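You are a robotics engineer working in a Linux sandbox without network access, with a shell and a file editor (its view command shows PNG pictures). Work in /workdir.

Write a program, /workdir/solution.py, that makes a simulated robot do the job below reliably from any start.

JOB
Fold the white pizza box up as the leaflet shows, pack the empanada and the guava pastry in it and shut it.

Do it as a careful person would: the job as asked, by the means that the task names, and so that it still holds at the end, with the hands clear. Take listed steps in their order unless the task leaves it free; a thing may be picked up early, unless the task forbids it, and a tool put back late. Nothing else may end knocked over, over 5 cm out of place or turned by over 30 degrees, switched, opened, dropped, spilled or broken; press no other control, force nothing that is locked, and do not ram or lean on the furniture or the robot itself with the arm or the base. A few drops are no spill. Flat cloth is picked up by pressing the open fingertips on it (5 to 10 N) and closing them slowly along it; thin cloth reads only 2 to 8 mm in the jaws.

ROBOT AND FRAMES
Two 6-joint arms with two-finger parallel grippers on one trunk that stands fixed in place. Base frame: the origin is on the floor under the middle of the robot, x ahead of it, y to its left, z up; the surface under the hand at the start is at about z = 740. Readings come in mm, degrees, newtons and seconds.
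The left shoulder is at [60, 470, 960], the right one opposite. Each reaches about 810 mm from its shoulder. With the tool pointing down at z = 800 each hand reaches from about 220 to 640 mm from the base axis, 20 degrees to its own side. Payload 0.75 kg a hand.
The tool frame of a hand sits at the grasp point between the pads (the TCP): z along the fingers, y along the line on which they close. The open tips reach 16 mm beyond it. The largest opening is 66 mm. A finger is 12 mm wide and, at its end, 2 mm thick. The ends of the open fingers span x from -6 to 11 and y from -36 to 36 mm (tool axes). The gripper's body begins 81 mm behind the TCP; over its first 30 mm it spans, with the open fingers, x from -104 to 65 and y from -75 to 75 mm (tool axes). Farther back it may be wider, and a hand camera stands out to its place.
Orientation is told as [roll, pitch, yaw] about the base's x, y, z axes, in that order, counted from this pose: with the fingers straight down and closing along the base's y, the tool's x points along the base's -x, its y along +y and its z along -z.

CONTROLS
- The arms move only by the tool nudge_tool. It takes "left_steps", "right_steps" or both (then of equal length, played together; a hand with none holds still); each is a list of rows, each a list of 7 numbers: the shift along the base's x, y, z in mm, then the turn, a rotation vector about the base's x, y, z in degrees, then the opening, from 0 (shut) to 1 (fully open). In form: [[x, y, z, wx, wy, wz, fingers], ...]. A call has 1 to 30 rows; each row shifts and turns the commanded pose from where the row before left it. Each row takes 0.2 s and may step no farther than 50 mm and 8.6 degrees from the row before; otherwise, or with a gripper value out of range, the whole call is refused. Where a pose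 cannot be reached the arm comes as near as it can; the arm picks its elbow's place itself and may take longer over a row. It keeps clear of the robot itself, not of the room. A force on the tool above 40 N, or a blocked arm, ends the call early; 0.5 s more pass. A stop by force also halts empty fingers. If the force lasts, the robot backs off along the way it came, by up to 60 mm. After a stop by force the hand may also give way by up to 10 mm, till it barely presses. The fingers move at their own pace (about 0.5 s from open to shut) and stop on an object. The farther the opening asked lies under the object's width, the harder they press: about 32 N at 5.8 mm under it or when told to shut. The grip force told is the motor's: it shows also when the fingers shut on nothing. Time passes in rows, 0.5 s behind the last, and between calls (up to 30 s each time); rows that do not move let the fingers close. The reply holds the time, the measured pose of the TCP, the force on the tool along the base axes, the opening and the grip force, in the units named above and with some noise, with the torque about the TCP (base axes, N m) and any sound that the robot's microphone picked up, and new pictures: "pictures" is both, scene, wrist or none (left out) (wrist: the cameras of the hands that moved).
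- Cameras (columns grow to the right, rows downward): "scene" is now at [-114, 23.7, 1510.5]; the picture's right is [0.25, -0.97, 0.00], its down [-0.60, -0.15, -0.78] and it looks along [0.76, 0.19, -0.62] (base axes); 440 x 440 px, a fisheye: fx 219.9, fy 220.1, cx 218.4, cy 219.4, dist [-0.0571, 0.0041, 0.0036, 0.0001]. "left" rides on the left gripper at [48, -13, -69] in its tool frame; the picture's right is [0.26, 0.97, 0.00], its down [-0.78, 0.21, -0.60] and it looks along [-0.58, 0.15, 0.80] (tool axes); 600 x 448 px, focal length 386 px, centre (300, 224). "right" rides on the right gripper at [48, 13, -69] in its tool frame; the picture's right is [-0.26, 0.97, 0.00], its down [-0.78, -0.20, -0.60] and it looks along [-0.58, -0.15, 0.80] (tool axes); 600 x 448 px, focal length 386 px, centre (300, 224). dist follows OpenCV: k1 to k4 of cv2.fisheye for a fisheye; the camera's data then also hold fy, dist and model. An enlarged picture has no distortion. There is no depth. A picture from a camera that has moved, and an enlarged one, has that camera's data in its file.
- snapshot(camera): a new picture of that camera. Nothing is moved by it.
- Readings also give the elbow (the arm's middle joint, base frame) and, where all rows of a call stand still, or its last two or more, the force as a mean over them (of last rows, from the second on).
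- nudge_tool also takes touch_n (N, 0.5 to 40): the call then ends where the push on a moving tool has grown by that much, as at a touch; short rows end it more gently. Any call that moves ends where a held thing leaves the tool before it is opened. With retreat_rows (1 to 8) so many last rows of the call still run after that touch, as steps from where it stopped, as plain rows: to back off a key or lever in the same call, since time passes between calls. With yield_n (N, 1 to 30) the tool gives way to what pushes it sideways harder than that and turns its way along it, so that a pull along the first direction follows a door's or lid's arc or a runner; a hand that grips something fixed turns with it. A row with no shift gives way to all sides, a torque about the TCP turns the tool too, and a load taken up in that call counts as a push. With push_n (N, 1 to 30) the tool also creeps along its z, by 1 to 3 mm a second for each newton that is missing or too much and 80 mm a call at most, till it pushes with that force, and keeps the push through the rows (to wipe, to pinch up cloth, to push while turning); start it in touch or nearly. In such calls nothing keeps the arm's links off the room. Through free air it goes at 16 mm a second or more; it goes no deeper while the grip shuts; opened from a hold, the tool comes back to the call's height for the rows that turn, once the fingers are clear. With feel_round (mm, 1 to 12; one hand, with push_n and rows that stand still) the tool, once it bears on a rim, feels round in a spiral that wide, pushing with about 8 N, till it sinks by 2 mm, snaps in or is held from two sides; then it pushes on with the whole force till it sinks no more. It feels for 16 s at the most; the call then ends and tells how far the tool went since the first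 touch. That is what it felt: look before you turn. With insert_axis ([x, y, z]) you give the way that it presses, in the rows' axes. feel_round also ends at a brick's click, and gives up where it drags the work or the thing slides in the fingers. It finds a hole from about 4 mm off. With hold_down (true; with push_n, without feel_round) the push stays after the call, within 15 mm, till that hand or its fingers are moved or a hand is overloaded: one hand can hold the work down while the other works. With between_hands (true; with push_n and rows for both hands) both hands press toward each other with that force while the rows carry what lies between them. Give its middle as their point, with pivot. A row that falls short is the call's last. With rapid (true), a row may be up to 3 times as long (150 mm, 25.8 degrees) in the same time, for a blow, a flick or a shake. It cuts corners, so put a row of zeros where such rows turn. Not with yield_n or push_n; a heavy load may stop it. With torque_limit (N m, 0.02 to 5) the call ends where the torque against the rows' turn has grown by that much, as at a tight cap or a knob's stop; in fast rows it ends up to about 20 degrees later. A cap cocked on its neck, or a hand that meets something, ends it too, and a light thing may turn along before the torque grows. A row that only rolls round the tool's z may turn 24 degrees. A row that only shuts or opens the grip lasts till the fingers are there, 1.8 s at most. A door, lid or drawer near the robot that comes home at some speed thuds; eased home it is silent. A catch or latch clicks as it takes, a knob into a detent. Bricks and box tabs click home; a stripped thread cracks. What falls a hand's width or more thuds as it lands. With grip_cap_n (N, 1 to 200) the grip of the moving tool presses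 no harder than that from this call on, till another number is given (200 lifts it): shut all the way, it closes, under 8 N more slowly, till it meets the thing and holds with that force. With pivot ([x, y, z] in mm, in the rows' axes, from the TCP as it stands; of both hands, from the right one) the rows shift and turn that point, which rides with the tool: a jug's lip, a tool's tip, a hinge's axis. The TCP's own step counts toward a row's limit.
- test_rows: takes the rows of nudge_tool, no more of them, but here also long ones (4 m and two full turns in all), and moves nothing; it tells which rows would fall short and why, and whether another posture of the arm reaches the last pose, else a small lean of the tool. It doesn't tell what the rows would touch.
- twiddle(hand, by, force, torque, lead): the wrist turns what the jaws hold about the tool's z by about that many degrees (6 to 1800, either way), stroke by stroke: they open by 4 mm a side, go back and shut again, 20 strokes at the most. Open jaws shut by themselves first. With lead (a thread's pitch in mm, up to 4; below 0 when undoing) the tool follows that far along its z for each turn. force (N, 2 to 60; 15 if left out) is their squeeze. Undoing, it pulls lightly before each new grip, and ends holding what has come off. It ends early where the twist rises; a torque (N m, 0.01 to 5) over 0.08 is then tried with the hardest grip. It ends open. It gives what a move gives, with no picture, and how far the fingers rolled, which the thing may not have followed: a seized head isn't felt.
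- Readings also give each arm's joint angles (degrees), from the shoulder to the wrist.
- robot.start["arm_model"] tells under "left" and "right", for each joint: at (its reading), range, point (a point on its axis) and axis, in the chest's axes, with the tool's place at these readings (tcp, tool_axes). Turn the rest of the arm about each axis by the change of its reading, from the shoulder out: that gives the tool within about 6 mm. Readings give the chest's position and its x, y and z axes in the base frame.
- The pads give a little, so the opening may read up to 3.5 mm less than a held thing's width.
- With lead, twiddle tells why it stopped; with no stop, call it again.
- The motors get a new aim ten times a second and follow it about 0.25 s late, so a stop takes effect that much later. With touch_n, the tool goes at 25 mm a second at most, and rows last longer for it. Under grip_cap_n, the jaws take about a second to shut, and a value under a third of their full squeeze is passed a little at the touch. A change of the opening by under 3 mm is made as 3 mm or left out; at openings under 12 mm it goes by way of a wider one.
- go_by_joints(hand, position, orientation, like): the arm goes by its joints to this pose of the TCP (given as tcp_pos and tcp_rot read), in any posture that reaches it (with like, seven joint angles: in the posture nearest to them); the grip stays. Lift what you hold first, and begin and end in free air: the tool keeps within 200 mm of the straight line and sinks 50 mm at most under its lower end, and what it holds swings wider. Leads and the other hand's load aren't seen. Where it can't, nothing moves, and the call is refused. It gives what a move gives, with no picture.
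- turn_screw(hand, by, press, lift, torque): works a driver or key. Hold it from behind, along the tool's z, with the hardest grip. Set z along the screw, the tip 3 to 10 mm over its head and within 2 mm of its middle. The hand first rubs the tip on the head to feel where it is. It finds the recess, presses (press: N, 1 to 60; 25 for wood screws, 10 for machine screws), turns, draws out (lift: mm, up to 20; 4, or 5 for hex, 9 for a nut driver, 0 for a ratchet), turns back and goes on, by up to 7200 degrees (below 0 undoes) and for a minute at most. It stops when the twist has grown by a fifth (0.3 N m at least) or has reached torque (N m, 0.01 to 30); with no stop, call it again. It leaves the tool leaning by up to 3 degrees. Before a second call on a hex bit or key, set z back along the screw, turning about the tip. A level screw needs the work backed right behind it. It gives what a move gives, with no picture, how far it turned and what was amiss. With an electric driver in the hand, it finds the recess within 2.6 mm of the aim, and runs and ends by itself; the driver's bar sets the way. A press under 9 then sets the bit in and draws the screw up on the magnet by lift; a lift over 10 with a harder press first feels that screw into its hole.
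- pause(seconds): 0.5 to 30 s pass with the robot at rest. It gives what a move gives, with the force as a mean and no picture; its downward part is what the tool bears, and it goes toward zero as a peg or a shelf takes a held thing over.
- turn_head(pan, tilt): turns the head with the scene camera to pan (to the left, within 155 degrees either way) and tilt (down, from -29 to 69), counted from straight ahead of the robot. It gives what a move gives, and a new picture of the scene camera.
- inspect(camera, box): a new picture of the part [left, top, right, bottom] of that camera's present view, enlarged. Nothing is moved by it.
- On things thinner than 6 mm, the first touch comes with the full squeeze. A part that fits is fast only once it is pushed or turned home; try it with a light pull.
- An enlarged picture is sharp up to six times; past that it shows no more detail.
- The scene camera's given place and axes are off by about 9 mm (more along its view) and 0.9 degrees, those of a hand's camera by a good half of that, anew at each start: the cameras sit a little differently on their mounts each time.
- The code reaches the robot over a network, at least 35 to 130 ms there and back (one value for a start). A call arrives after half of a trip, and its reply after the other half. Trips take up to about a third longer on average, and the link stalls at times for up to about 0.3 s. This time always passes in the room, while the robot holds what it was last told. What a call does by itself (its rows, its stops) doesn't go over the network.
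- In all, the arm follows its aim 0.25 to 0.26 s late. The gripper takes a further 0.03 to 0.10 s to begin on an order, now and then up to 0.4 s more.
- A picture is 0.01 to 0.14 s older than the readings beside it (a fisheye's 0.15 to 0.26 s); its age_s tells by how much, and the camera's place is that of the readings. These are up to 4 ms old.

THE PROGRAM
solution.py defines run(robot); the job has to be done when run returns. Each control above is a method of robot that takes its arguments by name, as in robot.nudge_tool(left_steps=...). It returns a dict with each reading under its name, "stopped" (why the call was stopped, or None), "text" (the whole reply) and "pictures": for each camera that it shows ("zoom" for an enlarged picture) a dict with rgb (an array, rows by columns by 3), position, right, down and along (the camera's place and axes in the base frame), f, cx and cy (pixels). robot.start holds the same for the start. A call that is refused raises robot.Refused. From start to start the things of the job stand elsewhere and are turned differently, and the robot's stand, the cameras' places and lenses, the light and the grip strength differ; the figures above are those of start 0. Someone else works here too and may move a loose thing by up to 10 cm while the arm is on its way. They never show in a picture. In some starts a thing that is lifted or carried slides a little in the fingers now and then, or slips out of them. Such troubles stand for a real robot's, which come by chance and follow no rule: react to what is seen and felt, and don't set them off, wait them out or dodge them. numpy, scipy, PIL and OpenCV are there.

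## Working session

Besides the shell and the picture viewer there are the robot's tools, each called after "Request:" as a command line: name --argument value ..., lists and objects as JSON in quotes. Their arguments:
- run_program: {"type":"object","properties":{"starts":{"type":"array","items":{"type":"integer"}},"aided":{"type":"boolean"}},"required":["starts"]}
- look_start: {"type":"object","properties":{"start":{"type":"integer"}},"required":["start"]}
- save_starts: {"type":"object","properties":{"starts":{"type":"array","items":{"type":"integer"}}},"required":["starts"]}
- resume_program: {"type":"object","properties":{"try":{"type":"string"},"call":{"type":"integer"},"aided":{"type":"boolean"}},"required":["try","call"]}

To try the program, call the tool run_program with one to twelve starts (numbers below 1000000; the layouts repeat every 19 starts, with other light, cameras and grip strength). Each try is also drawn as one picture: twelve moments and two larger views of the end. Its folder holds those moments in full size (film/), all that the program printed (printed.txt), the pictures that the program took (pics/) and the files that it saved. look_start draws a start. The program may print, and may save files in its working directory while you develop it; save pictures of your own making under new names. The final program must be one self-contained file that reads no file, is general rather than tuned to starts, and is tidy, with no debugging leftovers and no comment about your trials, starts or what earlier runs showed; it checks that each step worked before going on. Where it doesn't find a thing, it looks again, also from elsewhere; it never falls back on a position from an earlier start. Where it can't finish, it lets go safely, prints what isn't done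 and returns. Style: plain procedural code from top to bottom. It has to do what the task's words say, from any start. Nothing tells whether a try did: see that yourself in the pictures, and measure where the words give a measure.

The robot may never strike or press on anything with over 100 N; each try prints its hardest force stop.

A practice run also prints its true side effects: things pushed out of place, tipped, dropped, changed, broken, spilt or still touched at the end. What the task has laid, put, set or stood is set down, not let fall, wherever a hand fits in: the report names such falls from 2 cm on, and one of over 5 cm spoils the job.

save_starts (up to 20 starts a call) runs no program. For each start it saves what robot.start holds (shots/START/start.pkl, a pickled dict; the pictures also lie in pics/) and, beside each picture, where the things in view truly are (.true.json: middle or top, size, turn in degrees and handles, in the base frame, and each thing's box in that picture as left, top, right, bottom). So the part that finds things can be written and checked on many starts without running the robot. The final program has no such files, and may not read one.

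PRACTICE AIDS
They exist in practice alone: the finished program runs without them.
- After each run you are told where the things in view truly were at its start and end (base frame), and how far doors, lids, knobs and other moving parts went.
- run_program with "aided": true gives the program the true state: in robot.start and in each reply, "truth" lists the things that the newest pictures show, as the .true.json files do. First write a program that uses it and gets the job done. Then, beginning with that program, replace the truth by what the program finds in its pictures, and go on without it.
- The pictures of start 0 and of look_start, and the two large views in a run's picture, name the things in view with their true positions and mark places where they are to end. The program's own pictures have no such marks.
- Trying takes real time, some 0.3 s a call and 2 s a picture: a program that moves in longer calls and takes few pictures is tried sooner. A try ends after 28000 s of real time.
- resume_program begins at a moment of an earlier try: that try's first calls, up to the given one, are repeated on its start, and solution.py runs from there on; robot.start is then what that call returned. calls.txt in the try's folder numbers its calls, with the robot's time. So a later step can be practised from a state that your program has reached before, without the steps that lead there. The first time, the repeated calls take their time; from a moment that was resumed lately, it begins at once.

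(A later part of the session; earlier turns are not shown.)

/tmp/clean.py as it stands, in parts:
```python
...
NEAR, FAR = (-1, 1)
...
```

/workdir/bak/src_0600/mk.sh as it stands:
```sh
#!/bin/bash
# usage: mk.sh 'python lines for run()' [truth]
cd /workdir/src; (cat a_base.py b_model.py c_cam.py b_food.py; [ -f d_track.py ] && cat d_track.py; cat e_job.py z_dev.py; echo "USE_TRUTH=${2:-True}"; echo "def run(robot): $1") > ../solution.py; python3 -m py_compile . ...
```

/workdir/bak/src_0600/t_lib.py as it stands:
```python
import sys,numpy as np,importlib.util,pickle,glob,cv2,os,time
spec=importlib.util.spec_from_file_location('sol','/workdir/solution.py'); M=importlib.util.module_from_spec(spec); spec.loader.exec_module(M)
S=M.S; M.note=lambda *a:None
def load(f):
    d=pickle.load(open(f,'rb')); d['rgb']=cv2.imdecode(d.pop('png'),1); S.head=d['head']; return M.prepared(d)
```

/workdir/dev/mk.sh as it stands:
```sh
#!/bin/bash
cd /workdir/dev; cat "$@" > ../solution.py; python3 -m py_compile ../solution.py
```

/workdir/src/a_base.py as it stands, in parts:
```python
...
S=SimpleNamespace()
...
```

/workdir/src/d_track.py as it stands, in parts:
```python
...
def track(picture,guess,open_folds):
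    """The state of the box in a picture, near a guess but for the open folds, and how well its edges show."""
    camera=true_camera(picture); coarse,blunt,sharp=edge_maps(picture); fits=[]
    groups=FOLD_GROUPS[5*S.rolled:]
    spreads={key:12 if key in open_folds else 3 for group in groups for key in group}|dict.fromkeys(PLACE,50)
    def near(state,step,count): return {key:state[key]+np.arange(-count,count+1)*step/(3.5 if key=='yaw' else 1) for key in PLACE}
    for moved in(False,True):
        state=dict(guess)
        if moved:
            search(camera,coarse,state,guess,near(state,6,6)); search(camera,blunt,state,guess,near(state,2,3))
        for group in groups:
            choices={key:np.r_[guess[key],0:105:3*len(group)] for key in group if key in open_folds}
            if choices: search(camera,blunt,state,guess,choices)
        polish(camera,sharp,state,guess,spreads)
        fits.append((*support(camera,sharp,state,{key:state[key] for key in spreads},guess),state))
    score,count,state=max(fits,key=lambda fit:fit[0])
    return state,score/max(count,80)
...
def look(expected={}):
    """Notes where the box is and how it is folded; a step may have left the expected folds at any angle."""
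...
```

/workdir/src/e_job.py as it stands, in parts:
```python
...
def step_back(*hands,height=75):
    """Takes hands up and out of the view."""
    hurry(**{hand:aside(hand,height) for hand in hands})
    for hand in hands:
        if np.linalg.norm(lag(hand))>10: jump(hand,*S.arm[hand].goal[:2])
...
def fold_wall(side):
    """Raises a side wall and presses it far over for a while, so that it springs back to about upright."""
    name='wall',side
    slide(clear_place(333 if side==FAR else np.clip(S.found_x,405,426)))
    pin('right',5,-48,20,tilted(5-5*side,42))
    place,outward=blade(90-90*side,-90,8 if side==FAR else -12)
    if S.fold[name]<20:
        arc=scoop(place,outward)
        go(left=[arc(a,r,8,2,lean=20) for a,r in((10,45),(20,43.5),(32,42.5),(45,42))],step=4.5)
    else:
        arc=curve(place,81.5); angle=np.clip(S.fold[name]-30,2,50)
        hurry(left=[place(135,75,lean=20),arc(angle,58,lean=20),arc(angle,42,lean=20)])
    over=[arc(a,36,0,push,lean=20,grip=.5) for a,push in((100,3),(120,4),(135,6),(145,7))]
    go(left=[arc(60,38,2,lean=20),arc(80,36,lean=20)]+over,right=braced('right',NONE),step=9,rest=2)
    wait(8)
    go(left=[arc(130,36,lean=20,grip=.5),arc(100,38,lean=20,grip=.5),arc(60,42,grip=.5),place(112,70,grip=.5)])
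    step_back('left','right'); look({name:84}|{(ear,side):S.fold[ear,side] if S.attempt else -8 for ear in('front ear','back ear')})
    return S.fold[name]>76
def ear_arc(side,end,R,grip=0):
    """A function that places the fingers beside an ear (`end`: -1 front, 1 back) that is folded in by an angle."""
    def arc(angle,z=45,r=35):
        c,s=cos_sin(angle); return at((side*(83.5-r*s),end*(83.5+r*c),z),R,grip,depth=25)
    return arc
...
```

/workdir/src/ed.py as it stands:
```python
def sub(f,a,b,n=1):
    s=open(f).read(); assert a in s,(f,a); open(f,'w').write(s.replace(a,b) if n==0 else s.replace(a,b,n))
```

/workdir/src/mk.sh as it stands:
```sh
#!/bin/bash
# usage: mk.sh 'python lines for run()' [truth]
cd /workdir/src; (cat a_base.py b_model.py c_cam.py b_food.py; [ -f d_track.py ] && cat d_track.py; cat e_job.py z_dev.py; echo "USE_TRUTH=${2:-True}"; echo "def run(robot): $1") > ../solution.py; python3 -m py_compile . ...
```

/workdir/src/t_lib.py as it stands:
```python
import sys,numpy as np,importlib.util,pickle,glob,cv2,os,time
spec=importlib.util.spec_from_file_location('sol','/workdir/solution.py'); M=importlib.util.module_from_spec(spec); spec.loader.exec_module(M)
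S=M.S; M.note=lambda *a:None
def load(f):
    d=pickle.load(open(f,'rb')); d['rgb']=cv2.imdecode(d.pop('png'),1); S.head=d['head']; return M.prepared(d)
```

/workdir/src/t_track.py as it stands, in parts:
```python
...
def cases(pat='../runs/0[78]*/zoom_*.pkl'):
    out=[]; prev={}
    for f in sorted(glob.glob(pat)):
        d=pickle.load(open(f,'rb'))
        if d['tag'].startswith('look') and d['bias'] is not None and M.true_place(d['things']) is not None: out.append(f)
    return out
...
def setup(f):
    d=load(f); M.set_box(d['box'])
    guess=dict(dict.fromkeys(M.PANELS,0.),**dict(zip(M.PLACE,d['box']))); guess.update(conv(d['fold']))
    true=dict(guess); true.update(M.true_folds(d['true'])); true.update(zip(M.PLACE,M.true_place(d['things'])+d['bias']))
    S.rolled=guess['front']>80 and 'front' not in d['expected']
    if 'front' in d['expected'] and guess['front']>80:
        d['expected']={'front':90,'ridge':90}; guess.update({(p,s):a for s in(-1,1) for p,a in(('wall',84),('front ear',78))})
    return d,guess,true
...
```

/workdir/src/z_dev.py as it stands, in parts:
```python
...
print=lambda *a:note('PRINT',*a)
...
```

View /tmp/a.png

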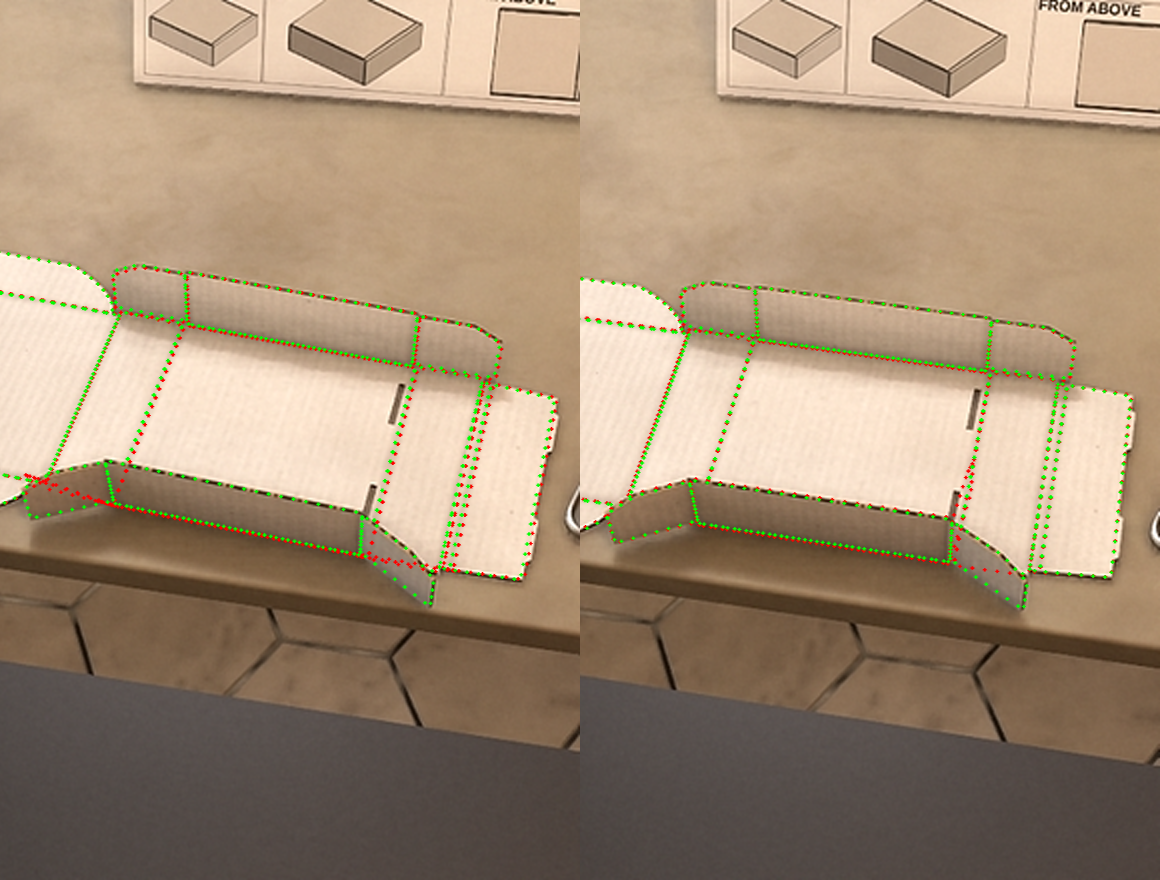

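```bash
cd /workdir/src; cat > /tmp/x.py <<'E'
from ed import sub
sub('e_job.py','''    step_back('left','right'); look({name:84}|{(ear,side):S.fold[ear,side] if S.attempt else -8 for ear in('front ear','back ear')})
    return S.fold[name]>76
''','''    step_back('left','right')
    for splay in(-8,-28):
        look({name:84,('front ear',side):splay,('back ear',side):splay})
        if S.fold[name]>76: return True
    return False
''')
sub('d_track.py',"np.r_[guess[key],0:105:3*len(group)]","np.r_[guess[key],-33*('ear' in key[0]):105:3*len(group)]")
E
PYTHONPATH=.:$PYTHONPATH python3 /tmp/x.py; ./mk.sh "dev_run(robot,None,19,4)" False
cat > /tmp/v.py <<'E'
from t_track import *
for f in ['../runs/105_start128/zoom_069.pkl','../runs/105_start128/zoom_085.pkl']:
  for sp in(-8,-28):
    d,guess,true=setup(f); guess.update({('wall',-1):84,('front ear',-1):sp,('back ear',-1):sp})
    state,score=M.track(d,guess,d['expected']); print(sp,score,{k:round(v) for k,v in state.items() if abs(v)>2})
E
PYTHONPATH=.:$PYTHONPATH python3 /tmp/v.py; PAT='../runs/105*/zoom_*.pkl' N=40 python3 t_track.py
```

```text
-8 0.21082872012613496 {'front': 2, 'back': 4, 'lid': -3, 'flap': -2, ('wall', -1): 60, ('back ear', -1): -33, ('front ear', -1): -25, ('wing', -1): 2, ('wall', 1): 79, ('back ear', 1): 3, 'x': 421, 'y': 149, 'yaw': -4}
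-28 0.27685669875306057 {'front': 3, 'back': 3, 'lid': -3, ('wall', -1): 94, ('back ear', -1): -28, ('front ear', -1): -32, ('wall', 1): 79, ('back ear', 1): 3, 'x': 421, 'y': 150, 'yaw': -4}
-8 0.15640796000961463 {'back': 5, 'lid': -4, 'flap': -3, ('wall', -1): 13, ('back ear', -1): -10, ('wall', 1): 79, ('wing', 1): -2, 'x': 422, 'y': 153}
-28 0.24212017099121091 {'front': 2, 'back': 4, 'lid': -4, 'flap': -2, ('wall', -1): 95, ('back ear', -1): -29, ('front ear', -1): -31, ('wall', 1): 79, ('back ear', 1): 2, ('wing', 1): -2, 'x': 422, 'y': 154}
numpy/_core/fromnumeric.py:3860: RuntimeWarning: Mean of empty slice.
  return _methods._mean(a, axis=axis, dtype=dtype,
numpy/_core/_methods.py:144: RuntimeWarning: invalid value encountered in scalar divide
  ret = ret.dtype.type(ret / rcount)
Traceback (most recent call last):
  File "/workdir/src/t_track.py", line 38, in <module>
    E=np.array([[s[k]-t[k] for k in M.PLACE] for _,s,t,*_ in res]); print(len(res),'time',np.mean([r[-1] for r in res]).round(2),'median',np.median(E,0).round(2).tolist(),'p90',np.percentile(abs(E),90,0).round(2).tolist(),'max',abs(E).max(0).round(2).tolist(),'min score',np.sort([r[3] for r in res])[:6].round(2).tolist())
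                                                                                                                                                                                 ~~~~~~~~~~~~~^^^^^^^^^^^^^
IndexError: index -1 is out of bounds for axis 0 with size 0
```

```bash
cd /workdir/src; sed -i "s/d\['tag'\].startswith('look')/d['tag'].startswith(('look','box_pic'))/" t_track.py; time PAT='../runs/105*/zoom_*.pkl' N=60 python3 t_track.py
```

```text
514 time 0.51 median [0.11, 0.03, 0.16] p90 [1.73, 1.49, 0.55] max [4.95, 7.69, 1.1] min score [-0.07, -0.04, -0.04, -0.04, -0.04, -0.03]
LS:0.9/2.7 RS:1.1/2.0 LBE:1.3/3.9 RBE:0.0/1.5 LFE:0.4/1.1 RFE:0.4/5.3 BW:1.2/6.0 FW:0.5/0.9 WT:-44.5/44.5 LID:-0.8/7.2 FLAP:0.2/2.0 LW:1.5/64.8 RW:0.4/1.8
105_110_117 [0.1 0.6 0.1] 0.24 RFE=74(82)
105_110_129 [-0.4  1.  -0.1] 0.25 RFE=74(82)
105_110_135 [-0.1  1.4 -0. ] 0.20 WT=11(25)
105_110_138 [-0.1  1.9 -0. ] 0.19 RFE=72(82) WT=12(25)
105_110_163 [ 0.3  2.2 -0.1] 0.16 WT=45(90)
105_110_173 [-0.2  0.1  0.1] 0.20 WT=45(90)
105_110_179 [-0.  -0.1  0.1] 0.17 WT=45(90)
105_110_185 [-0.1  0.5 -0. ] 0.15 WT=45(90)
105_110_194 [-0.1  0.3  0.2] 0.24 WT=45(90)
105_110_201 [-0.1  0.6  0.1] 0.22 WT=45(90)
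105_110_212 [ 0.5  0.1 -0.2] 0.22 WT=45(90)
105_110_221 [0.  0.5 0.2] 0.01 WT=45(90) LW=24(88)
105_110_222 [0.3 0.9 0.3] 0.03 WT=45(90) LW=22(88)
105_110_223 [0.  0.6 0.3] 0.02 WT=45(90) LW=22(88)
105_110_232 [ 0.2  0.1 -0.5] 0.23 WT=45(90)
105_110_243 [0.2 0.2 0.1] 0.18 WT=45(90)
105_110_251 [0.3 0.8 0.2] 0.22 WT=45(90)
105_110_257 [0.4 0.1 0.1] 0.18 WT=45(90)
105_110_266 [0.5 0.9 0.2] 0.19 WT=45(90)
105_110_272 [ 1.   0.7 -0.1] 0.20 WT=45(90)
105_110_276 [0.3 0.8 0.4] 0.21 WT=45(90)
105_110_282 [ 0.3  0.5 -0.2] 0.18 WT=45(90)
105_110_293 [1.5 4.1 0.4] 0.11 WT=45(90) LW=79(88)
105_110_294 [2.  6.6 0.3] 0.17 WT=45(90)
105_110_295 [1.8 3.8 0.3] 0.12 WT=45(90) LW=79(88)
105_111_073 [-0.9 -0.8 -0.1] 0.29 LS=58(86)
105_111_142 [-0.2  0.8 -0.1] 0.29 FW=49(40)
105_111_148 [0.4 1.1 0. ] 0.27 WT=12(25)
105_111_151 [-0.1  1.2 -0.2] 0.26 WT=13(25)
105_111_174 [-0.3  0.7 -0.1] 0.26 WT=45(90)
105_111_181 [-0.1  0.3 -0. ] 0.27 WT=45(90)
105_111_187 [ 0.3  0.5 -0. ] 0.23 WT=45(90)
105_111_193 [0.4 0.2 0.3] 0.22 WT=45(90)
105_111_196 [-0.4 -0.4 -0. ] 0.25 WT=45(90)
105_111_202 [ 0.2  0.4 -0.1] 0.26 WT=45(90)
105_111_208 [-0.2  0.7 -0.1] 0.23 WT=45(90)
105_111_211 [-0.1  0.2  0. ] 0.23 WT=45(90)
105_111_217 [-0.1  0.   0.1] 0.23 WT=45(90)
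105_111_224 [-0.5 -0.   0.1] 0.24 WT=45(90)
105_111_235 [ 0.2 -0.5 -0.4] 0.23 WT=45(90)
105_111_244 [ 0.9 -0.1  0.3] 0.01 WT=45(90) LW=0(89)
105_111_245 [0.8 0.4 0.6] -0.02 WT=45(90) LW=-2(89)
105_111_246 [0.8 0.2 0.3] 0.00 WT=45(90) LW=31(89)
105_111_255 [ 0.2 -0.3 -0.3] 0.19 WT=45(90)
105_111_266 [-0.1  0.3 -0.3] 0.21 WT=45(90)
105_111_274 [-0.6  0.2 -0.3] 0.23 WT=45(90)
105_111_280 [ 0.2  0.1 -0.2] 0.25 WT=45(90)
105_111_289 [ 0.4  0.3 -0.2] 0.24 WT=45(90)
105_111_295 [ 0.4  0.3 -0.1] 0.23 WT=45(90)
105_111_299 [-0.5 -0.  -0.1] 0.21 WT=45(90)
105_111_305 [-2.3 -0.1 -0.2] -0.03 WT=45(90) LID=99(60)
105_111_306 [-1.3  1.  -0.3] 0.15 WT=45(90)
105_111_307 [-2.4  6.7  0.6] -0.07 WT=45(90) LID=92(58)
105_111_318 [-3.3 -0.3 -0.4] 0.06 LBE=79(89) WT=45(90) LID=103(93) RW=41(88)
105_111_319 [-2.9  6.2  0.2] 0.19 WT=45(90) LID=85(93) LW=77(88) RW=46(88)
105_111_320 [-3.2 -0.2 -0.3] 0.10 LBE=79(89) WT=45(90) RW=41(88)
105_112_060 [-1.1 -1.1  0.1] 0.25 LS=59(86)
105_112_136 [0.4 0.3 0.2] 0.27 WT=13(25)
105_112_139 [0.8 0.7 0.1] 0.24 WT=13(25)
105_112_162 [0.4 0.8 0.3] 0.23 WT=45(90)
bad 273
real	2m18.334s
user	4m5.468s
sys	0m25.102s
```

```bash
cd /workdir/src; sed -i "s/^def conv(t):.*/def conv(t): return {k:v for k,v in t.items() if k!='inner'}/" t_track.py; grep -h "LS=[0-9]*(\|RS=[0-9]*(" ../runs/105*/log.txt ../runs/09[5-9]*/log.txt | cut -c1-150; cat > /tmp/v.py <<'E'
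from t_track import *
def two(f):
    d,guess,true=setup(f); k=[k for k in d['expected'] if k[0]=='wall']
    if not k: return
    k=k[0]; out=[f[8:-4],round(true[k]),round(true['front ear',k[1]]),round(true['back ear',k[1]])]
    for sp in(0,-8,-16,-28):
        guess.update({k:84,('front ear',k[1]):sp,('back ear',k[1]):sp})
        state,score=M.track(d,guess,d['expected']); out+=['|',round(state[k]),round(state['front ear',k[1]]),round(state['back ear',k[1]]),'%.2f'%score]
    return out
with mp.Pool(2) as p:
    for o in p.map(two,cases('../runs/105*/zoom_0*.pkl')):
        if o: print(*o)
E
PYTHONPATH=.:$PYTHONPATH python3 /tmp/v.py
```

```text
   look fold_wall:16 err [-1.7 -1.9  0.3] LS=60(91) LBE=-20(-29)
   look dev_run:10 err [-1.3 -1.5  0.4] LS=60(91)
   look slide:11 err [-2.5 -2.   0.3] LS=60(91)
   look look_again:2 err [-1.2 -1.7  0.4] LS=59(91) LFE=3(-29)
   look fold_back_ea:11 err [-0.6 -0.6  0.2] LS=80(88)
   look fold_back_ea:11 err [-0.6 -0.9  0.5] LS=80(88)
105_start110/zoom_039 84 -1 -1 | 82 0 2 0.22 | 82 0 2 0.21 | 82 0 1 0.22 | 82 -4 1 0.20
105_start110/zoom_061 86 -12 -12 | 88 -12 -11 0.25 | 88 -12 -11 0.26 | 88 -12 -11 0.26 | 88 -12 -11 0.25
105_start111/zoom_051 82 0 0 | 82 0 3 0.25 | 82 -1 3 0.25 | 83 -2 3 0.26 | 83 -2 2 0.25
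105_start111/zoom_073 86 -12 -12 | 88 -13 -13 0.35 | 88 -13 -13 0.35 | 88 -13 -13 0.35 | 88 -13 -13 0.35
105_start112/zoom_039 82 0 0 | 83 1 2 0.22 | 83 1 2 0.21 | 83 0 1 0.21 | 83 -2 1 0.19
105_start112/zoom_060 86 -12 -12 | 88 -13 -11 0.31 | 88 -13 -11 0.31 | 88 -13 -11 0.31 | 88 -13 -12 0.31
105_start113/zoom_039 84 0 0 | 83 -1 -3 0.18 | 83 -1 -4 0.18 | 84 -3 -4 0.18 | 83 -2 -6 0.17
105_start113/zoom_060 86 -11 -11 | 89 -10 -10 0.25 | 89 -11 -10 0.25 | 89 -11 -10 0.25 | 89 -11 -10 0.25
105_start114/zoom_039 84 0 0 | 83 1 0 0.18 | 83 0 0 0.17 | 83 0 -1 0.17 | 84 0 -1 0.17
105_start114/zoom_060 87 -13 -13 | 89 -12 -12 0.29 | 89 -12 -12 0.29 | 89 -12 -12 0.30 | 89 -13 -13 0.29
105_start115/zoom_033 83 0 0 | 83 1 3 0.23 | 83 0 3 0.23 | 83 0 3 0.23 | 83 0 2 0.23
105_start115/zoom_054 86 -11 -11 | 87 -10 -10 0.25 | 87 -10 -11 0.26 | 86 -10 -11 0.26 | 87 -11 -11 0.25
105_start116/zoom_040 84 -4 -4 | 83 -2 2 0.19 | 83 -2 2 0.19 | 83 -3 1 0.19 | 83 -3 -1 0.19
105_start116/zoom_062 86 -11 -11 | 87 -10 -11 0.26 | 87 -10 -12 0.26 | 87 -10 -12 0.26 | 87 -11 -12 0.26
105_start117/zoom_034 84 0 0 | 83 -1 -3 0.20 | 83 -1 -4 0.20 | 83 -2 -5 0.20 | -4 -28 -28 0.20
105_start117/zoom_056 87 -13 -13 | 89 -12 -13 0.24 | 89 -13 -13 0.24 | 89 -13 -13 0.25 | 89 -13 -13 0.24
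105_start118/zoom_040 84 0 0 | 82 1 3 0.21 | 82 0 2 0.21 | 82 0 2 0.20 | 82 -1 1 0.20
105_start118/zoom_062 87 -15 -15 | 89 -16 -15 0.27 | 89 -16 -15 0.27 | 89 -16 -15 0.27 | 89 -16 -15 0.27
105_start121/zoom_034 82 0 0 | 83 0 3 0.23 | 83 -1 2 0.23 | 83 -1 1 0.22 | 83 1 0 0.22
105_start121/zoom_057 87 -13 -13 | 88 -13 -13 0.30 | 88 -13 -14 0.30 | 88 -13 -14 0.30 | 88 -13 -14 0.30
105_start124/zoom_040 84 0 0 | 82 1 -2 0.23 | 82 1 -3 0.23 | 82 0 -3 0.23 | 83 -2 -4 0.20
105_start124/zoom_061 87 -12 -12 | 91 -12 -11 0.25 | 90 -12 -11 0.25 | 90 -12 -12 0.25 | 90 -13 -11 0.24
105_start128/zoom_046 82 -1 -1 | 79 2 2 0.22 | 79 1 1 0.22 | -4 -16 -13 0.21 | -4 -28 -28 0.21
105_start128/zoom_069 91 -29 -29 | 60 -25 -31 0.21 | 60 -25 -33 0.21 | 94 -32 -28 0.28 | 94 -32 -28 0.28
105_start128/zoom_070 91 -29 -29 | 60 -25 -31 0.21 | 60 -25 -33 0.22 | 94 -32 -28 0.28 | 94 -32 -28 0.29
105_start128/zoom_085 91 -29 -29 | 60 -25 7 0.17 | 13 -2 -10 0.17 | 24 -15 -20 0.16 | 95 -31 -29 0.24
```

```bash
cd /workdir/src; cat > /tmp/x.py <<'E'
from ed import sub
sub('e_job.py','for splay in(-8,-28):','for splay in(-8,-28) if side==NEAR else[0]:')
E
PYTHONPATH=.:$PYTHONPATH python3 /tmp/x.py; ./mk.sh "dev_run(robot,None,19,4)" False; STAND=520 python3 dry.py 17 18 2>&1 | tail -5; cat ../dev/h.sh
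```

```text
                 ~~~~~~~~~^^^^^^^^^^^^^^^^^^^^^^^^^^^^^^^^^^^^^^^^
  File "/workdir/solution.py", line 970, in orange_at
    camera=true_camera(picture); outline=np.zeros_like(picture['dark'])
                                                       ~~~~~~~^^^^^^^^
TypeError: 'NoneType' object is not subscriptable
#!/bin/bash
# summary of a run: retries, hitches, tracker errors
for d in /workdir/runs/$1_start*; do echo "--- $(basename $d)"; python3 - $d <<'P'
import sys,re
L=open(sys.argv[1]+'/log.txt').read().split('\n'); st=''; sc=[]; errs=[]
for l in L:
    if l.startswith('=='): st=' '.join(l.split()[1:2])+'@'+(re.search(r'call (\d+)',l) or [0,'?'])[1]; last=l
    if 'score' in l: sc.append(float(l.split()[-1]))
    if l.startswith(('RETRY','HITCH','FAILED','CRASH','PRINT')): print('  ',st,l[:170])
    if 'look' in l and 'err' in l:
        e=[float(x) for x in re.search(r'\[(.*?)\]',l)[1].split()]; errs.append(e)
        if max(map(abs,e[:2]))>4 or abs(e[2])>1.3 or any(abs(int(a)-int(b))>8 for a,b in re.findall(r'=(-?\d+)\((-?\d+)\)',l)): print('  ',st,l.strip()[:150])
print('  ',last,'| min score',sorted(sc)[:3])
P
done
```

```bash
cd /workdir/src; grep -n "lies_at\|find_food\|survey" dry.py; sed -i 's/lies_at=lambda \*a:True/orange_at=lambda *a:(1,0)/; s/M.lies_at=.*/M.orange_at=lambda *a:(1,0)/' dry.py; STAND=520 python3 dry.py 17 18 2>&1 | tail -5
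```

```text
77:    M.survey_food=lambda *a:food; M.find_food=lambda c,floor=4:{k:(v,0) for k,v in food.items()} if floor==4 else {k:([*M.on_box(u,2,0)[:2],90],0) for k,u in(('empanada',33),('pastry',-35))}
78:    M.true_camera=M.hand_picture=M.head_picture=lambda *a:None; M.lies_at=M.is_shut=lambda *a:True
start 9 time 500
```

```bash
cd /workdir/src; sed -i 's/M.orange_at=lambda \*a:(1,0)$/M.orange_at=lambda *a:(1,0); M.is_shut=lambda *a:True/' dry.py; sed -n 78p dry.py; ./mk.sh "dev_run(robot,None,19,4)" False; tail -2 ../solution.py; cp -r /workdir/src /workdir/bak/src_0735
```

```text
    M.true_camera=M.hand_picture=M.head_picture=lambda *a:None; M.orange_at=lambda *a:(1,0); M.is_shut=lambda *a:True
USE_TRUTH=False
def run(robot): dev_run(robot,None,19,4)
```

Request:
run_program --starts '[133,140,138,139,141,142,144,145,146,147,134,136]' --aided true

```text
start 133: the program ran to its end; ended at 651 s after 295 calls; force stops 0; side effects: none; picture: runs/107_start133/film.png
truly, at the start (base frame, mm): white pizza box middle [483.0, 73.0, 741.0], turned -9.0 degrees; empanada middle [377.0, -240.0, 755.0], turned -78.0 degrees; white pizza box inside top [484.0, 75.0, 743.0], turned -9.0 degrees; guava pastry middle [477.0, -230.0, 755.0], turned -88.0 degrees; white pizza box left side middle [379.0, 90.0, 741.0], turned to 0.0 degrees (shut 90.0, open 0.0); white pizza box left front ear middle [361.0, -21.0, 741.0], turned to -0.0 degrees (shut 90.0, open 0.0); white pizza box left back ear middle [397.0, 199.0, 741.0], turned to 0.0 degrees (shut 90.0, open 0.0); small baking sheet middle [427.0, -235.0, 744.0], turned -84.0 degrees; white pizza box front wall middle [466.0, -36.0, 741.0], turned to -0.0 degrees (shut 90.0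, open 0.0); white pizza box back wall middle [501.0, 183.0, 741.0], turned to -0.0 degrees (shut 90.0, open 0.0); white pizza box wall top middle [461.0, -63.0, 741.0], turned to -0.0 degrees (shut 90.0, open 0.0); white pizza box inner wall middle [457.0, -90.0, 741.0], turned to 0.0 degrees (shut 90.0, open 0.0); white pizza box left lid wing middle [425.0, 305.0, 741.0], turned to 0.0 degrees (shut 90.0, open 0.0); white pizza box right side middle [588.0, 56.0, 741.0], turned to 0.0 degrees (shut 90.0, open 0.0); white pizza box lid middle [518.0, 287.0, 741.0], turned to 0.0 degrees (shut 90.0, open 0.0); white pizza box right front ear middle [569.0, -55.0, 741.0], turned to -0.0 degrees (shut 90.0, open 0.0)
truly, at the end (base frame, mm): white pizza box middle [328.0, 61.0, 741.0], turned -2.0 degrees; white pizza box inside top [328.0, 62.0, 743.0], turned -2.0 degrees; guava pastry middle [359.0, 62.0, 754.0], turned -94.0 degrees; small baking sheet middle [426.0, -235.0, 744.0], turned -84.0 degrees; white pizza box back wall middle [332.0, 148.0, 766.0], turned to 87.5 degrees (shut 90.0, open 0.0); white pizza box right back ear middle [386.0, 142.0, 766.0], turned to 89.9 degrees (shut 90.0, open 0.0); white pizza box left back ear middle [277.0, 146.0, 766.0], turned to 89.4 degrees (shut 90.0, open 0.0); white pizza box lid middle [329.0, 68.0, 788.0], turned to 93.5 degrees (shut 90.0, open 0.0); sauce lid middle [480.0, 652.0, 754.0], turned -90.0 degrees; white pizza box right lid wing middle [406.0, 62.0, 769.0], turned to 88.3 degrees (shut 90.0, open 0.0); white pizza box left lid wing middle [251.0, 68.0, 769.0], turned to 88.6 degrees (shut 90.0, open 0.0); white pizza box wall top middle [325.0, -23.0, 790.0], turned to 80.7 degrees (shut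 90.0, open 0.0); white pizza box right side middle [410.0, 58.0, 766.0], turned to 89.6 degrees (shut 90.0, open 0.0); white pizza box left side middle [247.0, 64.0, 766.0], turned to 89.6 degrees (shut 90.0, open 0.0); white pizza box front wall middle [325.0, -26.0, 766.0], turned to 89.5 degrees (shut 90.0, open 0.0); white pizza box right front ear middle [378.0, -25.0, 766.0], turned to 89.6 degrees (shut 90.0, open 0.0)
truly, parts that move: white pizza box left side turns from 90 (shut) to 0 (open) degrees: 0 at the start, 0 to 146.3 on the way, 89.6 at the end; white pizza box left front ear turns from 90 (shut) to 0 (open) degrees: -0 at the start, -27.9 to 144.8 on the way, 89.8 at the end; white pizza box left back ear turns from 90 (shut) to 0 (open) degrees: 0 at the start, -27.9 to 147.2 on the way, 89.4 at the end; white pizza box front wall turns from 90 (shut) to 0 (open) degrees: -0 at the start, -0.1 to 90.5 on the way, 89.5 at the end; white pizza box back wall turns from 90 (shut) to 0 (open) degrees: -0 at the start, -0.5 to 90.6 on the way, 87.5 at the end; white pizza box wall top turns from 90 (shut) to 0 (open) degrees: -0 at the start, -0 to 98.2 on the way, 80.7 at the end; white pizza box inner wall turns from 90 (shut) to 0 (open) degrees: 0 at the start, 0 to 110.1 on the way, 98.3 at the end; white pizza box left lid wing turns from 90 (shut) to 0 (open) degrees: 0 at the start, 0 to 150.1 on the way, 88.6 at the end

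start 140: the program ran to its end; ended at 658 s after 297 calls; force stops 0; side effects: none; picture: runs/107_start140/film.png
truly, at the start (base frame, mm): white pizza box middle [339.0, 181.0, 741.0], turned -19.0 degrees; empanada middle [492.0, -68.0, 755.0], turned 139.0 degrees; white pizza box inside top [339.0, 183.0, 743.0], turned -19.0 degrees; guava pastry middle [418.0, -136.0, 755.0], turned 129.0 degrees; white pizza box back wall middle [375.0, 286.0, 741.0], turned to -0.0 degrees (shut 90.0, open 0.0); white pizza box right side middle [439.0, 147.0, 741.0], turned to 0.0 degrees (shut 90.0, open 0.0); white pizza box right back ear middle [474.0, 251.0, 741.0], turned to 0.0 degrees (shut 90.0, open 0.0); white pizza box left side middle [239.0, 216.0, 741.0], turned to 0.0 degrees (shut 90.0, open 0.0); white pizza box inner wall middle [285.0, 25.0, 741.0], turned to 0.0 degrees (shut 90.0, open 0.0); white pizza box left back ear middle [275.0, 320.0, 741.0], turned to 0.0 degrees (shut 90.0, open 0.0); white pizza box front wall middle [303.0, 77.0, 741.0], turned to -0.0 degrees (shut 90.0, open 0.0); white pizza box wall top middle [294.0, 51.0, 741.0], turned to -0.0 degrees (shut 90.0, open 0.0); white pizza box right front ear middle [402.0, 41.0, 741.0], turned to -0.0 degrees (shut 90.0, open 0.0); white pizza box lid middle [409.0, 386.0, 741.0], turned to 0.0 degrees (shut 90.0, open 0.0); white pizza box right lid wing middle [501.0, 358.0, 741.0], turned to 0.0 degrees (shut 90.0, open 0.0); small baking sheet middle [455.0, -102.0, 744.0], turned 133.0 degrees
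truly, at the end (base frame, mm): white pizza box middle [330.0, 71.0, 741.0], turned -2.0 degrees; empanada middle [361.0, 70.0, 754.0], turned 87.0 degrees; white pizza box inside top [330.0, 72.0, 743.0], turned -2.0 degrees; guava pastry middle [299.0, 69.0, 754.0], turned 89.0 degrees; white pizza box back wall middle [333.0, 158.0, 766.0], turned to 87.5 degrees (shut 90.0, open 0.0); white pizza box left back ear middle [278.0, 156.0, 766.0], turned to 89.4 degrees (shut 90.0, open 0.0); white pizza box right back ear middle [387.0, 151.0, 766.0], turned to 90.9 degrees (shut 90.0, open 0.0); white pizza box lid middle [330.0, 78.0, 790.0], turned to 92.3 degrees (shut 90.0, open 0.0); white pizza box right lid wing middle [408.0, 72.0, 771.0], turned to 88.0 degrees (shut 90.0, open 0.0); white pizza box left lid wing middle [252.0, 77.0, 771.0], turned to 87.8 degrees (shut 90.0, open 0.0); small baking sheet middle [466.0, -92.0, 744.0], turned 133.0 degrees; white pizza box right side middle [412.0, 68.0, 766.0], turned to 89.6 degrees (shut 90.0, open 0.0); white pizza box left side middle [248.0, 73.0, 766.0], turned to 89.6 degrees (shut 90.0, open 0.0); white pizza box wall top middle [327.0, -13.0, 790.0], turned to 89.8 degrees (shut 90.0, open 0.0); white pizza box front wall middle [327.0, -16.0, 766.0], turned to 89.4 degrees (shut 90.0, open 0.0); white pizza box right front ear middle [380.0, -15.0, 766.0], turned to 89.6 degrees (shut 90.0, open 0.0)
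truly, parts that move: white pizza box back wall turns from 90 (shut) to 0 (open) degrees: -0 at the start, -0.9 to 90.7 on the way, 87.5 at the end; white pizza box right side turns from 90 (shut) to 0 (open) degrees: 0 at the start, 0 to 142.7 on the way, 89.6 at the end; white pizza box right back ear turns from 90 (shut) to 0 (open) degrees: 0 at the start, -18.1 to 158.8 on the way, 90.9 at the end; white pizza box left side turns from 90 (shut) to 0 (open) degrees: 0 at the start, 0 to 145.9 on the way, 89.6 at the end; white pizza box inner wall turns from 90 (shut) to 0 (open) degrees: 0 at the start, 0 to 111 on the way, 89.3 at the end; white pizza box left back ear turns from 90 (shut) to 0 (open) degrees: 0 at the start, -27 to 149.2 on the way, 89.4 at the end; white pizza box front wall turns from 90 (shut) to 0 (open) degrees: -0 at the start, -0.2 to 90.6 on the way, 89.4 at the end; white pizza box wall top turns from 90 (shut) to 0 (open) degrees: -0 at the start, -0 to 97.8 on the way, 89.8 at the end

start 138: the program ran to its end; ended at 749 s after 365 calls; force stops 0; side effects: none; picture: runs/107_start138/film.png
truly, at the start (base frame, mm): white pizza box middle [305.0, 177.0, 741.0], turned 43.0 degrees; empanada middle [463.0, -180.0, 755.0], turned 101.0 degrees; white pizza box inside top [304.0, 178.0, 743.0], turned 43.0 degrees; guava pastry middle [364.0, -189.0, 755.0], turned 91.0 degrees; white pizza box left side middle [228.0, 105.0, 741.0], turned to 0.0 degrees (shut 90.0, open 0.0); white pizza box left front ear middle [305.0, 23.0, 741.0], turned to -0.0 degrees (shut 90.0, open 0.0); white pizza box front wall middle [381.0, 96.0, 741.0], turned to -0.0 degrees (shut 90.0, open 0.0); white pizza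 box wall top middle [400.0, 76.0, 741.0], turned to -0.0 degrees (shut 90.0, open 0.0); small baking sheet middle [413.0, -185.0, 744.0], turned 95.0 degrees; white pizza box inner wall middle [418.0, 56.0, 741.0], turned to -0.0 degrees (shut 90.0, open 0.0); white pizza box back wall middle [229.0, 258.0, 741.0], turned to -0.0 degrees (shut 90.0, open 0.0); white pizza box right side middle [382.0, 249.0, 741.0], turned to -0.0 degrees (shut 90.0, open 0.0); white pizza box right front ear middle [459.0, 167.0, 741.0], turned to -0.0 degrees (shut 90.0, open 0.0); white pizza box right back ear middle [307.0, 329.0, 741.0], turned to 0.0 degrees (shut 90.0, open 0.0); white pizza box lid middle [157.0, 335.0, 741.0], turned to -0.0 degrees (shut 90.0, open 0.0); white pizza box right lid wing middle [225.0, 402.0, 741.0], turned to 0.0 degrees (shut 90.0, open 0.0)
truly, at the end (base frame, mm): white pizza box middle [337.0, 73.0, 741.0], turned 2.0 degrees; empanada middle [367.0, 65.0, 754.0], turned 91.0 degrees; white pizza box inside top [336.0, 75.0, 743.0], turned 2.0 degrees; guava pastry middle [305.0, 67.0, 754.0], turned 93.0 degrees; small baking sheet middle [428.0, -174.0, 744.0], turned 94.0 degrees; white pizza box back wall middle [334.0, 161.0, 766.0], turned to 87.4 degrees (shut 90.0, open 0.0); white pizza box right back ear middle [389.0, 158.0, 766.0], turned to 89.4 degrees (shut 90.0, open 0.0); white pizza box left back ear middle [280.0, 155.0, 766.0], turned to 89.4 degrees (shut 90.0, open 0.0); white pizza box lid middle [336.0, 80.0, 789.0], turned to 93.2 degrees (shut 90.0, open 0.0); white pizza box right lid wing middle [414.0, 79.0, 770.0], turned to 88.4 degrees (shut 90.0, open 0.0); white pizza box right side middle [418.0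, 75.0, 766.0], turned to 89.6 degrees (shut 90.0, open 0.0); white pizza box left lid wing middle [259.0, 75.0, 770.0], turned to 88.3 degrees (shut 90.0, open 0.0); white pizza box left side middle [255.0, 71.0, 766.0], turned to 89.6 degrees (shut 90.0, open 0.0); sauce lid middle [430.0, 702.0, 754.0], turned -90.0 degrees; white pizza box wall top middle [339.0, -10.0, 790.0], turned to 83.4 degrees (shut 90.0, open 0.0); white pizza box front wall middle [339.0, -14.0, 766.0], turned to 89.4 degrees (shut 90.0, open 0.0)
truly, parts that move: white pizza box left side turns from 90 (shut) to 0 (open) degrees: 0 at the start, 0 to 147.2 on the way, 89.6 at the end; white pizza box left front ear turns from 90 (shut) to 0 (open) degrees: -0 at the start, -29.7 to 142.6 on the way, 89.6 at the end; white pizza box front wall turns from 90 (shut) to 0 (open) degrees: -0 at the start, -0.2 to 91.2 on the way, 89.4 at the end; white pizza box wall top turns from 90 (shut) to 0 (open) degrees: -0 at the start, -0 to 98.8 on the way, 83.4 at the end; white pizza box inner wall turns from 90 (shut) to 0 (open) degrees: -0 at the start, -0 to 111.2 on the way, 95.7 at the end; white pizza box back wall turns from 90 (shut) to 0 (open) degrees: -0 at the start, -0.8 to 90.5 on the way, 87.4 at the end; white pizza box right side turns from 90 (shut) to 0 (open) degrees: -0 at the start, -0 to 142 on the way, 89.6 at the end; white pizza box right front ear turns from 90 (shut) to 0 (open) degrees: -0 at the start, -16.5 to 139.5 on the way, 89.6 at the end

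start 139: the program ran to its end; ended at 690 s after 320 calls; force stops 2, the hardest at 40 N; side effects: none; picture: runs/107_start139/film.png
truly, at the start (base frame, mm): white pizza box middle [354.0, 127.0, 741.0], turned 26.0 degrees; empanada middle [369.0, -212.0, 755.0], turned -63.0 degrees; white pizza box inside top [354.0, 128.0, 743.0], turned 26.0 degrees; guava pastry middle [462.0, -176.0, 755.0], turned -73.0 degrees; white pizza box left side middle [259.0, 80.0, 741.0], turned to 0.0 degrees (shut 90.0, open 0.0); white pizza box front wall middle [403.0, 27.0, 741.0], turned to -0.0 degrees (shut 90.0, open 0.0); white pizza box left front ear middle [309.0, -21.0, 741.0], turned to -0.0 degrees (shut 90.0, open 0.0); white pizza box wall top middle [415.0, 3.0, 741.0], turned to -0.0 degrees (shut 90.0, open 0.0); white pizza box inner wall middle [427.0, -22.0, 741.0], turned to 0.0 degrees (shut 90.0, open 0.0); white pizza box right side middle [449.0, 173.0, 741.0], turned to 0.0 degrees (shut 90.0, open 0.0); white pizza box back wall middle [306.0, 226.0, 741.0], turned to -0.0 degrees (shut 90.0, open 0.0); white pizza box right front ear middle [499.0, 72.0, 741.0], turned to -0.0 degrees (shut 90.0, open 0.0); small baking sheet middle [415.0, -194.0, 744.0], turned -69.0 degrees; white pizza box right back ear middle [401.0, 272.0, 741.0], turned to 0.0 degrees (shut 90.0, open 0.0); white pizza box lid middle [259.0, 321.0, 741.0], turned to 0.0 degrees (shut 90.0, open 0.0); white pizza box right lid wing middle [344.0, 366.0, 741.0], turned to 0.0 degrees (shut 90.0, open 0.0)
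truly, at the end (base frame, mm): white pizza box middle [321.0, 70.0, 741.0], turned -3.0 degrees; white pizza box inside top [321.0, 72.0, 743.0], turned -3.0 degrees; guava pastry middle [352.0, 66.0, 754.0], turned -93.0 degrees; small baking sheet middle [420.0, -192.0, 744.0], turned -69.0 degrees; white pizza box back wall middle [327.0, 158.0, 766.0], turned to 87.8 degrees (shut 90.0, open 0.0); white pizza box left back ear middle [272.0, 157.0, 766.0], turned to 89.4 degrees (shut 90.0, open 0.0); white pizza box right back ear middle [381.0, 150.0, 766.0], turned to 89.8 degrees (shut 90.0, open 0.0); white pizza box lid middle [322.0, 77.0, 786.0], turned to 94.3 degrees (shut 90.0, open 0.0); white pizza box left lid wing middle [244.0, 79.0, 768.0], turned to 87.8 degrees (shut 90.0, open 0.0); white pizza box right lid wing middle [399.0, 70.0, 768.0], turned to 88.9 degrees (shut 90.0, open 0.0); white pizza box left side middle [240.0, 75.0, 766.0], turned to 89.6 degrees (shut 90.0, open 0.0); white pizza box right side middle [403.0, 66.0, 766.0], turned to 89.6 degrees (shut 90.0, open 0.0); white pizza box wall top middle [316.0, -13.0, 790.0], turned to 81.5 degrees (shut 90.0, open 0.0); sauce lid middle [430.0, 702.0, 754.0], turned -90.0 degrees; white pizza box front wall middle [316.0, -16.0, 766.0], turned to 89.5 degrees (shut 90.0, open 0.0); white pizza box right front ear middle [369.0, -16.0, 766.0], turned to 89.6 degrees (shut 90.0, open 0.0)
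truly, parts that move: white pizza box left side turns from 90 (shut) to 0 (open) degrees: 0 at the start, 0 to 147.2 on the way, 89.6 at the end; white pizza box front wall turns from 90 (shut) to 0 (open) degrees: -0 at the start, -0.1 to 90.5 on the way, 89.5 at the end; white pizza box left front ear turns from 90 (shut) to 0 (open) degrees: -0 at the start, -30 to 148.5 on the way, 89.7 at the end; white pizza box wall top turns from 90 (shut) to 0 (open) degrees: -0 at the start, -0 to 98.2 on the way, 81.5 at the end; white pizza box inner wall turns from 90 (shut) to 0 (open) degrees: 0 at the start, 0 to 110.9 on the way, 97.5 at the end; white pizza box right side turns from 90 (shut) to 0 (open) degrees: 0 at the start, 0 to 141.8 on the way, 89.6 at the end; white pizza box back wall turns from 90 (shut) to 0 (open) degrees: -0 at the start, -0.2 to 90.5 on the way, 87.8 at the end; white pizza box right front ear turns from 90 (shut) to 0 (open) degrees: -0 at the start, -15.6 to 140 on the way, 89.6 at the end

start 141: the program ran to its end; ended at 647 s after 302 calls; force stops 0; side effects: none; picture: runs/107_start141/film.png
truly, at the start (base frame, mm): white pizza box middle [331.0, 32.0, 741.0], turned -17.0 degrees; empanada middle [445.0, -243.0, 755.0], turned 108.0 degrees; white pizza box inside top [332.0, 33.0, 743.0], turned -17.0 degrees; guava pastry middle [348.0, -264.0, 755.0], turned 98.0 degrees; small baking sheet middle [396.0, -253.0, 744.0], turned 102.0 degrees; white pizza box front wall middle [299.0, -74.0, 741.0], turned to -0.0 degrees (shut 90.0, open 0.0); white pizza box left side middle [230.0, 62.0, 741.0], turned to 0.0 degrees (shut 90.0, open 0.0); white pizza box wall top middle [291.0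, -101.0, 741.0], turned to -0.0 degrees (shut 90.0, open 0.0); white pizza box inner wall middle [283.0, -126.0, 741.0], turned to 0.0 degrees (shut 90.0, open 0.0); white pizza box right front ear middle [400.0, -107.0, 741.0], turned to -0.0 degrees (shut 90.0, open 0.0); white pizza box right side middle [432.0, 1.0, 741.0], turned to 0.0 degrees (shut 90.0, open 0.0); white pizza box back wall middle [363.0, 138.0, 741.0], turned to -0.0 degrees (shut 90.0, open 0.0); white pizza box left back ear middle [262.0, 168.0, 741.0], turned to 0.0 degrees (shut 90.0, open 0.0); white pizza box right back ear middle [464.0, 106.0, 741.0], turned to 0.0 degrees (shut 90.0, open 0.0); white pizza box lid middle [394.0, 239.0, 741.0], turned to 0.0 degrees (shut 90.0, open 0.0); white pizza box left lid wing middle [304.0, 269.0, 741.0], turned to 0.0 degrees (shut 90.0, open 0.0)
truly, at the end (base frame, mm): white pizza box middle [326.0, 57.0, 741.0], turned 1.0 degrees; empanada middle [356.0, 60.0, 754.0], turned 90.0 degrees; white pizza box inside top [326.0, 58.0, 743.0], turned 1.0 degrees; small baking sheet middle [399.0, -253.0, 744.0], turned 102.0 degrees; white pizza box back wall middle [325.0, 144.0, 766.0], turned to 87.4 degrees (shut 90.0, open 0.0); white pizza box right back ear middle [380.0, 141.0, 766.0], turned to 89.5 degrees (shut 90.0, open 0.0); white pizza box left back ear middle [270.0, 140.0, 766.0], turned to 89.4 degrees (shut 90.0, open 0.0); sauce lid middle [430.0, 652.0, 754.0], turned -90.0 degrees; white pizza box lid middle [326.0, 64.0, 789.0], turned to 93.0 degrees (shut 90.0, open 0.0); white pizza box wall top middle [327.0, -27.0, 790.0], turned to 84.7 degrees (shut 90.0, open 0.0); white pizza box right lid wing middle [403.0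, 62.0, 770.0], turned to 88.2 degrees (shut 90.0, open 0.0); white pizza box front wall middle [327.0, -30.0, 766.0], turned to 89.4 degrees (shut 90.0, open 0.0); white pizza box left lid wing middle [249.0, 60.0, 770.0], turned to 90.1 degrees (shut 90.0, open 0.0); white pizza box right side middle [408.0, 58.0, 766.0], turned to 89.6 degrees (shut 90.0, open 0.0); drying board middle [435.0, 690.0, 751.0], turned -90.0 degrees; white pizza box left front ear middle [274.0, -27.0, 766.0], turned to 89.6 degrees (shut 90.0, open 0.0)
truly, parts that move: white pizza box front wall turns from 90 (shut) to 0 (open) degrees: -0 at the start, -0.2 to 90.4 on the way, 89.4 at the end; white pizza box left side turns from 90 (shut) to 0 (open) degrees: 0 at the start, 0 to 147.3 on the way, 89.6 at the end; white pizza box wall top turns from 90 (shut) to 0 (open) degrees: -0 at the start, -0 to 98.1 on the way, 84.7 at the end; white pizza box inner wall turns from 90 (shut) to 0 (open) degrees: 0 at the start, 0 to 110.9 on the way, 94.4 at the end; white pizza box right front ear turns from 90 (shut) to 0 (open) degrees: -0 at the start, -17.7 to 141.1 on the way, 89.6 at the end; white pizza box right side turns from 90 (shut) to 0 (open) degrees: 0 at the start, 0 to 142.5 on the way, 89.6 at the end; white pizza box back wall turns from 90 (shut) to 0 (open) degrees: -0 at the start, -0.2 to 90.6 on the way, 87.4 at the end; white pizza box left back ear turns from 90 (shut) to 0 (open) degrees: 0 at the start, -30 to 149 on the way, 89.4 at the end

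start 142: the program ran to its end; ended at 627 s after 290 calls; force stops 0; side effects: none; picture: runs/107_start142/film.png
truly, at the start (base frame, mm): white pizza box middle [366.0, 151.0, 741.0], turned -13.0 degrees; empanada middle [306.0, -184.0, 755.0], turned -84.0 degrees; white pizza box inside top [367.0, 152.0, 743.0], turned -13.0 degrees; guava pastry middle [406.0, -183.0, 755.0], turned -94.0 degrees; white pizza box left front ear middle [239.0, 64.0, 741.0], turned to -0.0 degrees (shut 90.0, open 0.0); white pizza box left side middle [263.0, 174.0, 741.0], turned to 0.0 degrees (shut 90.0, open 0.0); white pizza box front wall middle [342.0, 42.0, 741.0], turned to -0.0 degrees (shut 90.0, open 0.0); small baking sheet middle [356.0, -184.0, 744.0], turned -90.0 degrees; white pizza box wall top middle [336.0, 16.0, 741.0], turned to -0.0 degrees (shut 90.0, open 0.0); white pizza box inner wall middle [330.0, -11.0, 741.0], turned to 0.0 degrees (shut 90.0, open 0.0); white pizza box left back ear middle [288.0, 281.0, 741.0], turned to 0.0 degrees (shut 90.0, open 0.0); white pizza box back wall middle [391.0, 259.0, 741.0], turned to -0.0 degrees (shut 90.0, open 0.0); white pizza box right front ear middle [444.0, 18.0, 741.0], turned to -0.0 degrees (shut 90.0, open 0.0); white pizza box right side middle [469.0, 127.0, 741.0], turned to 0.0 degrees (shut 90.0, open 0.0); white pizza box right back ear middle [494.0, 235.0, 741.0], turned to 0.0 degrees (shut 90.0, open 0.0); white pizza box left lid wing middle [322.0, 386.0, 741.0], turned to 0.0 degrees (shut 90.0, open 0.0)
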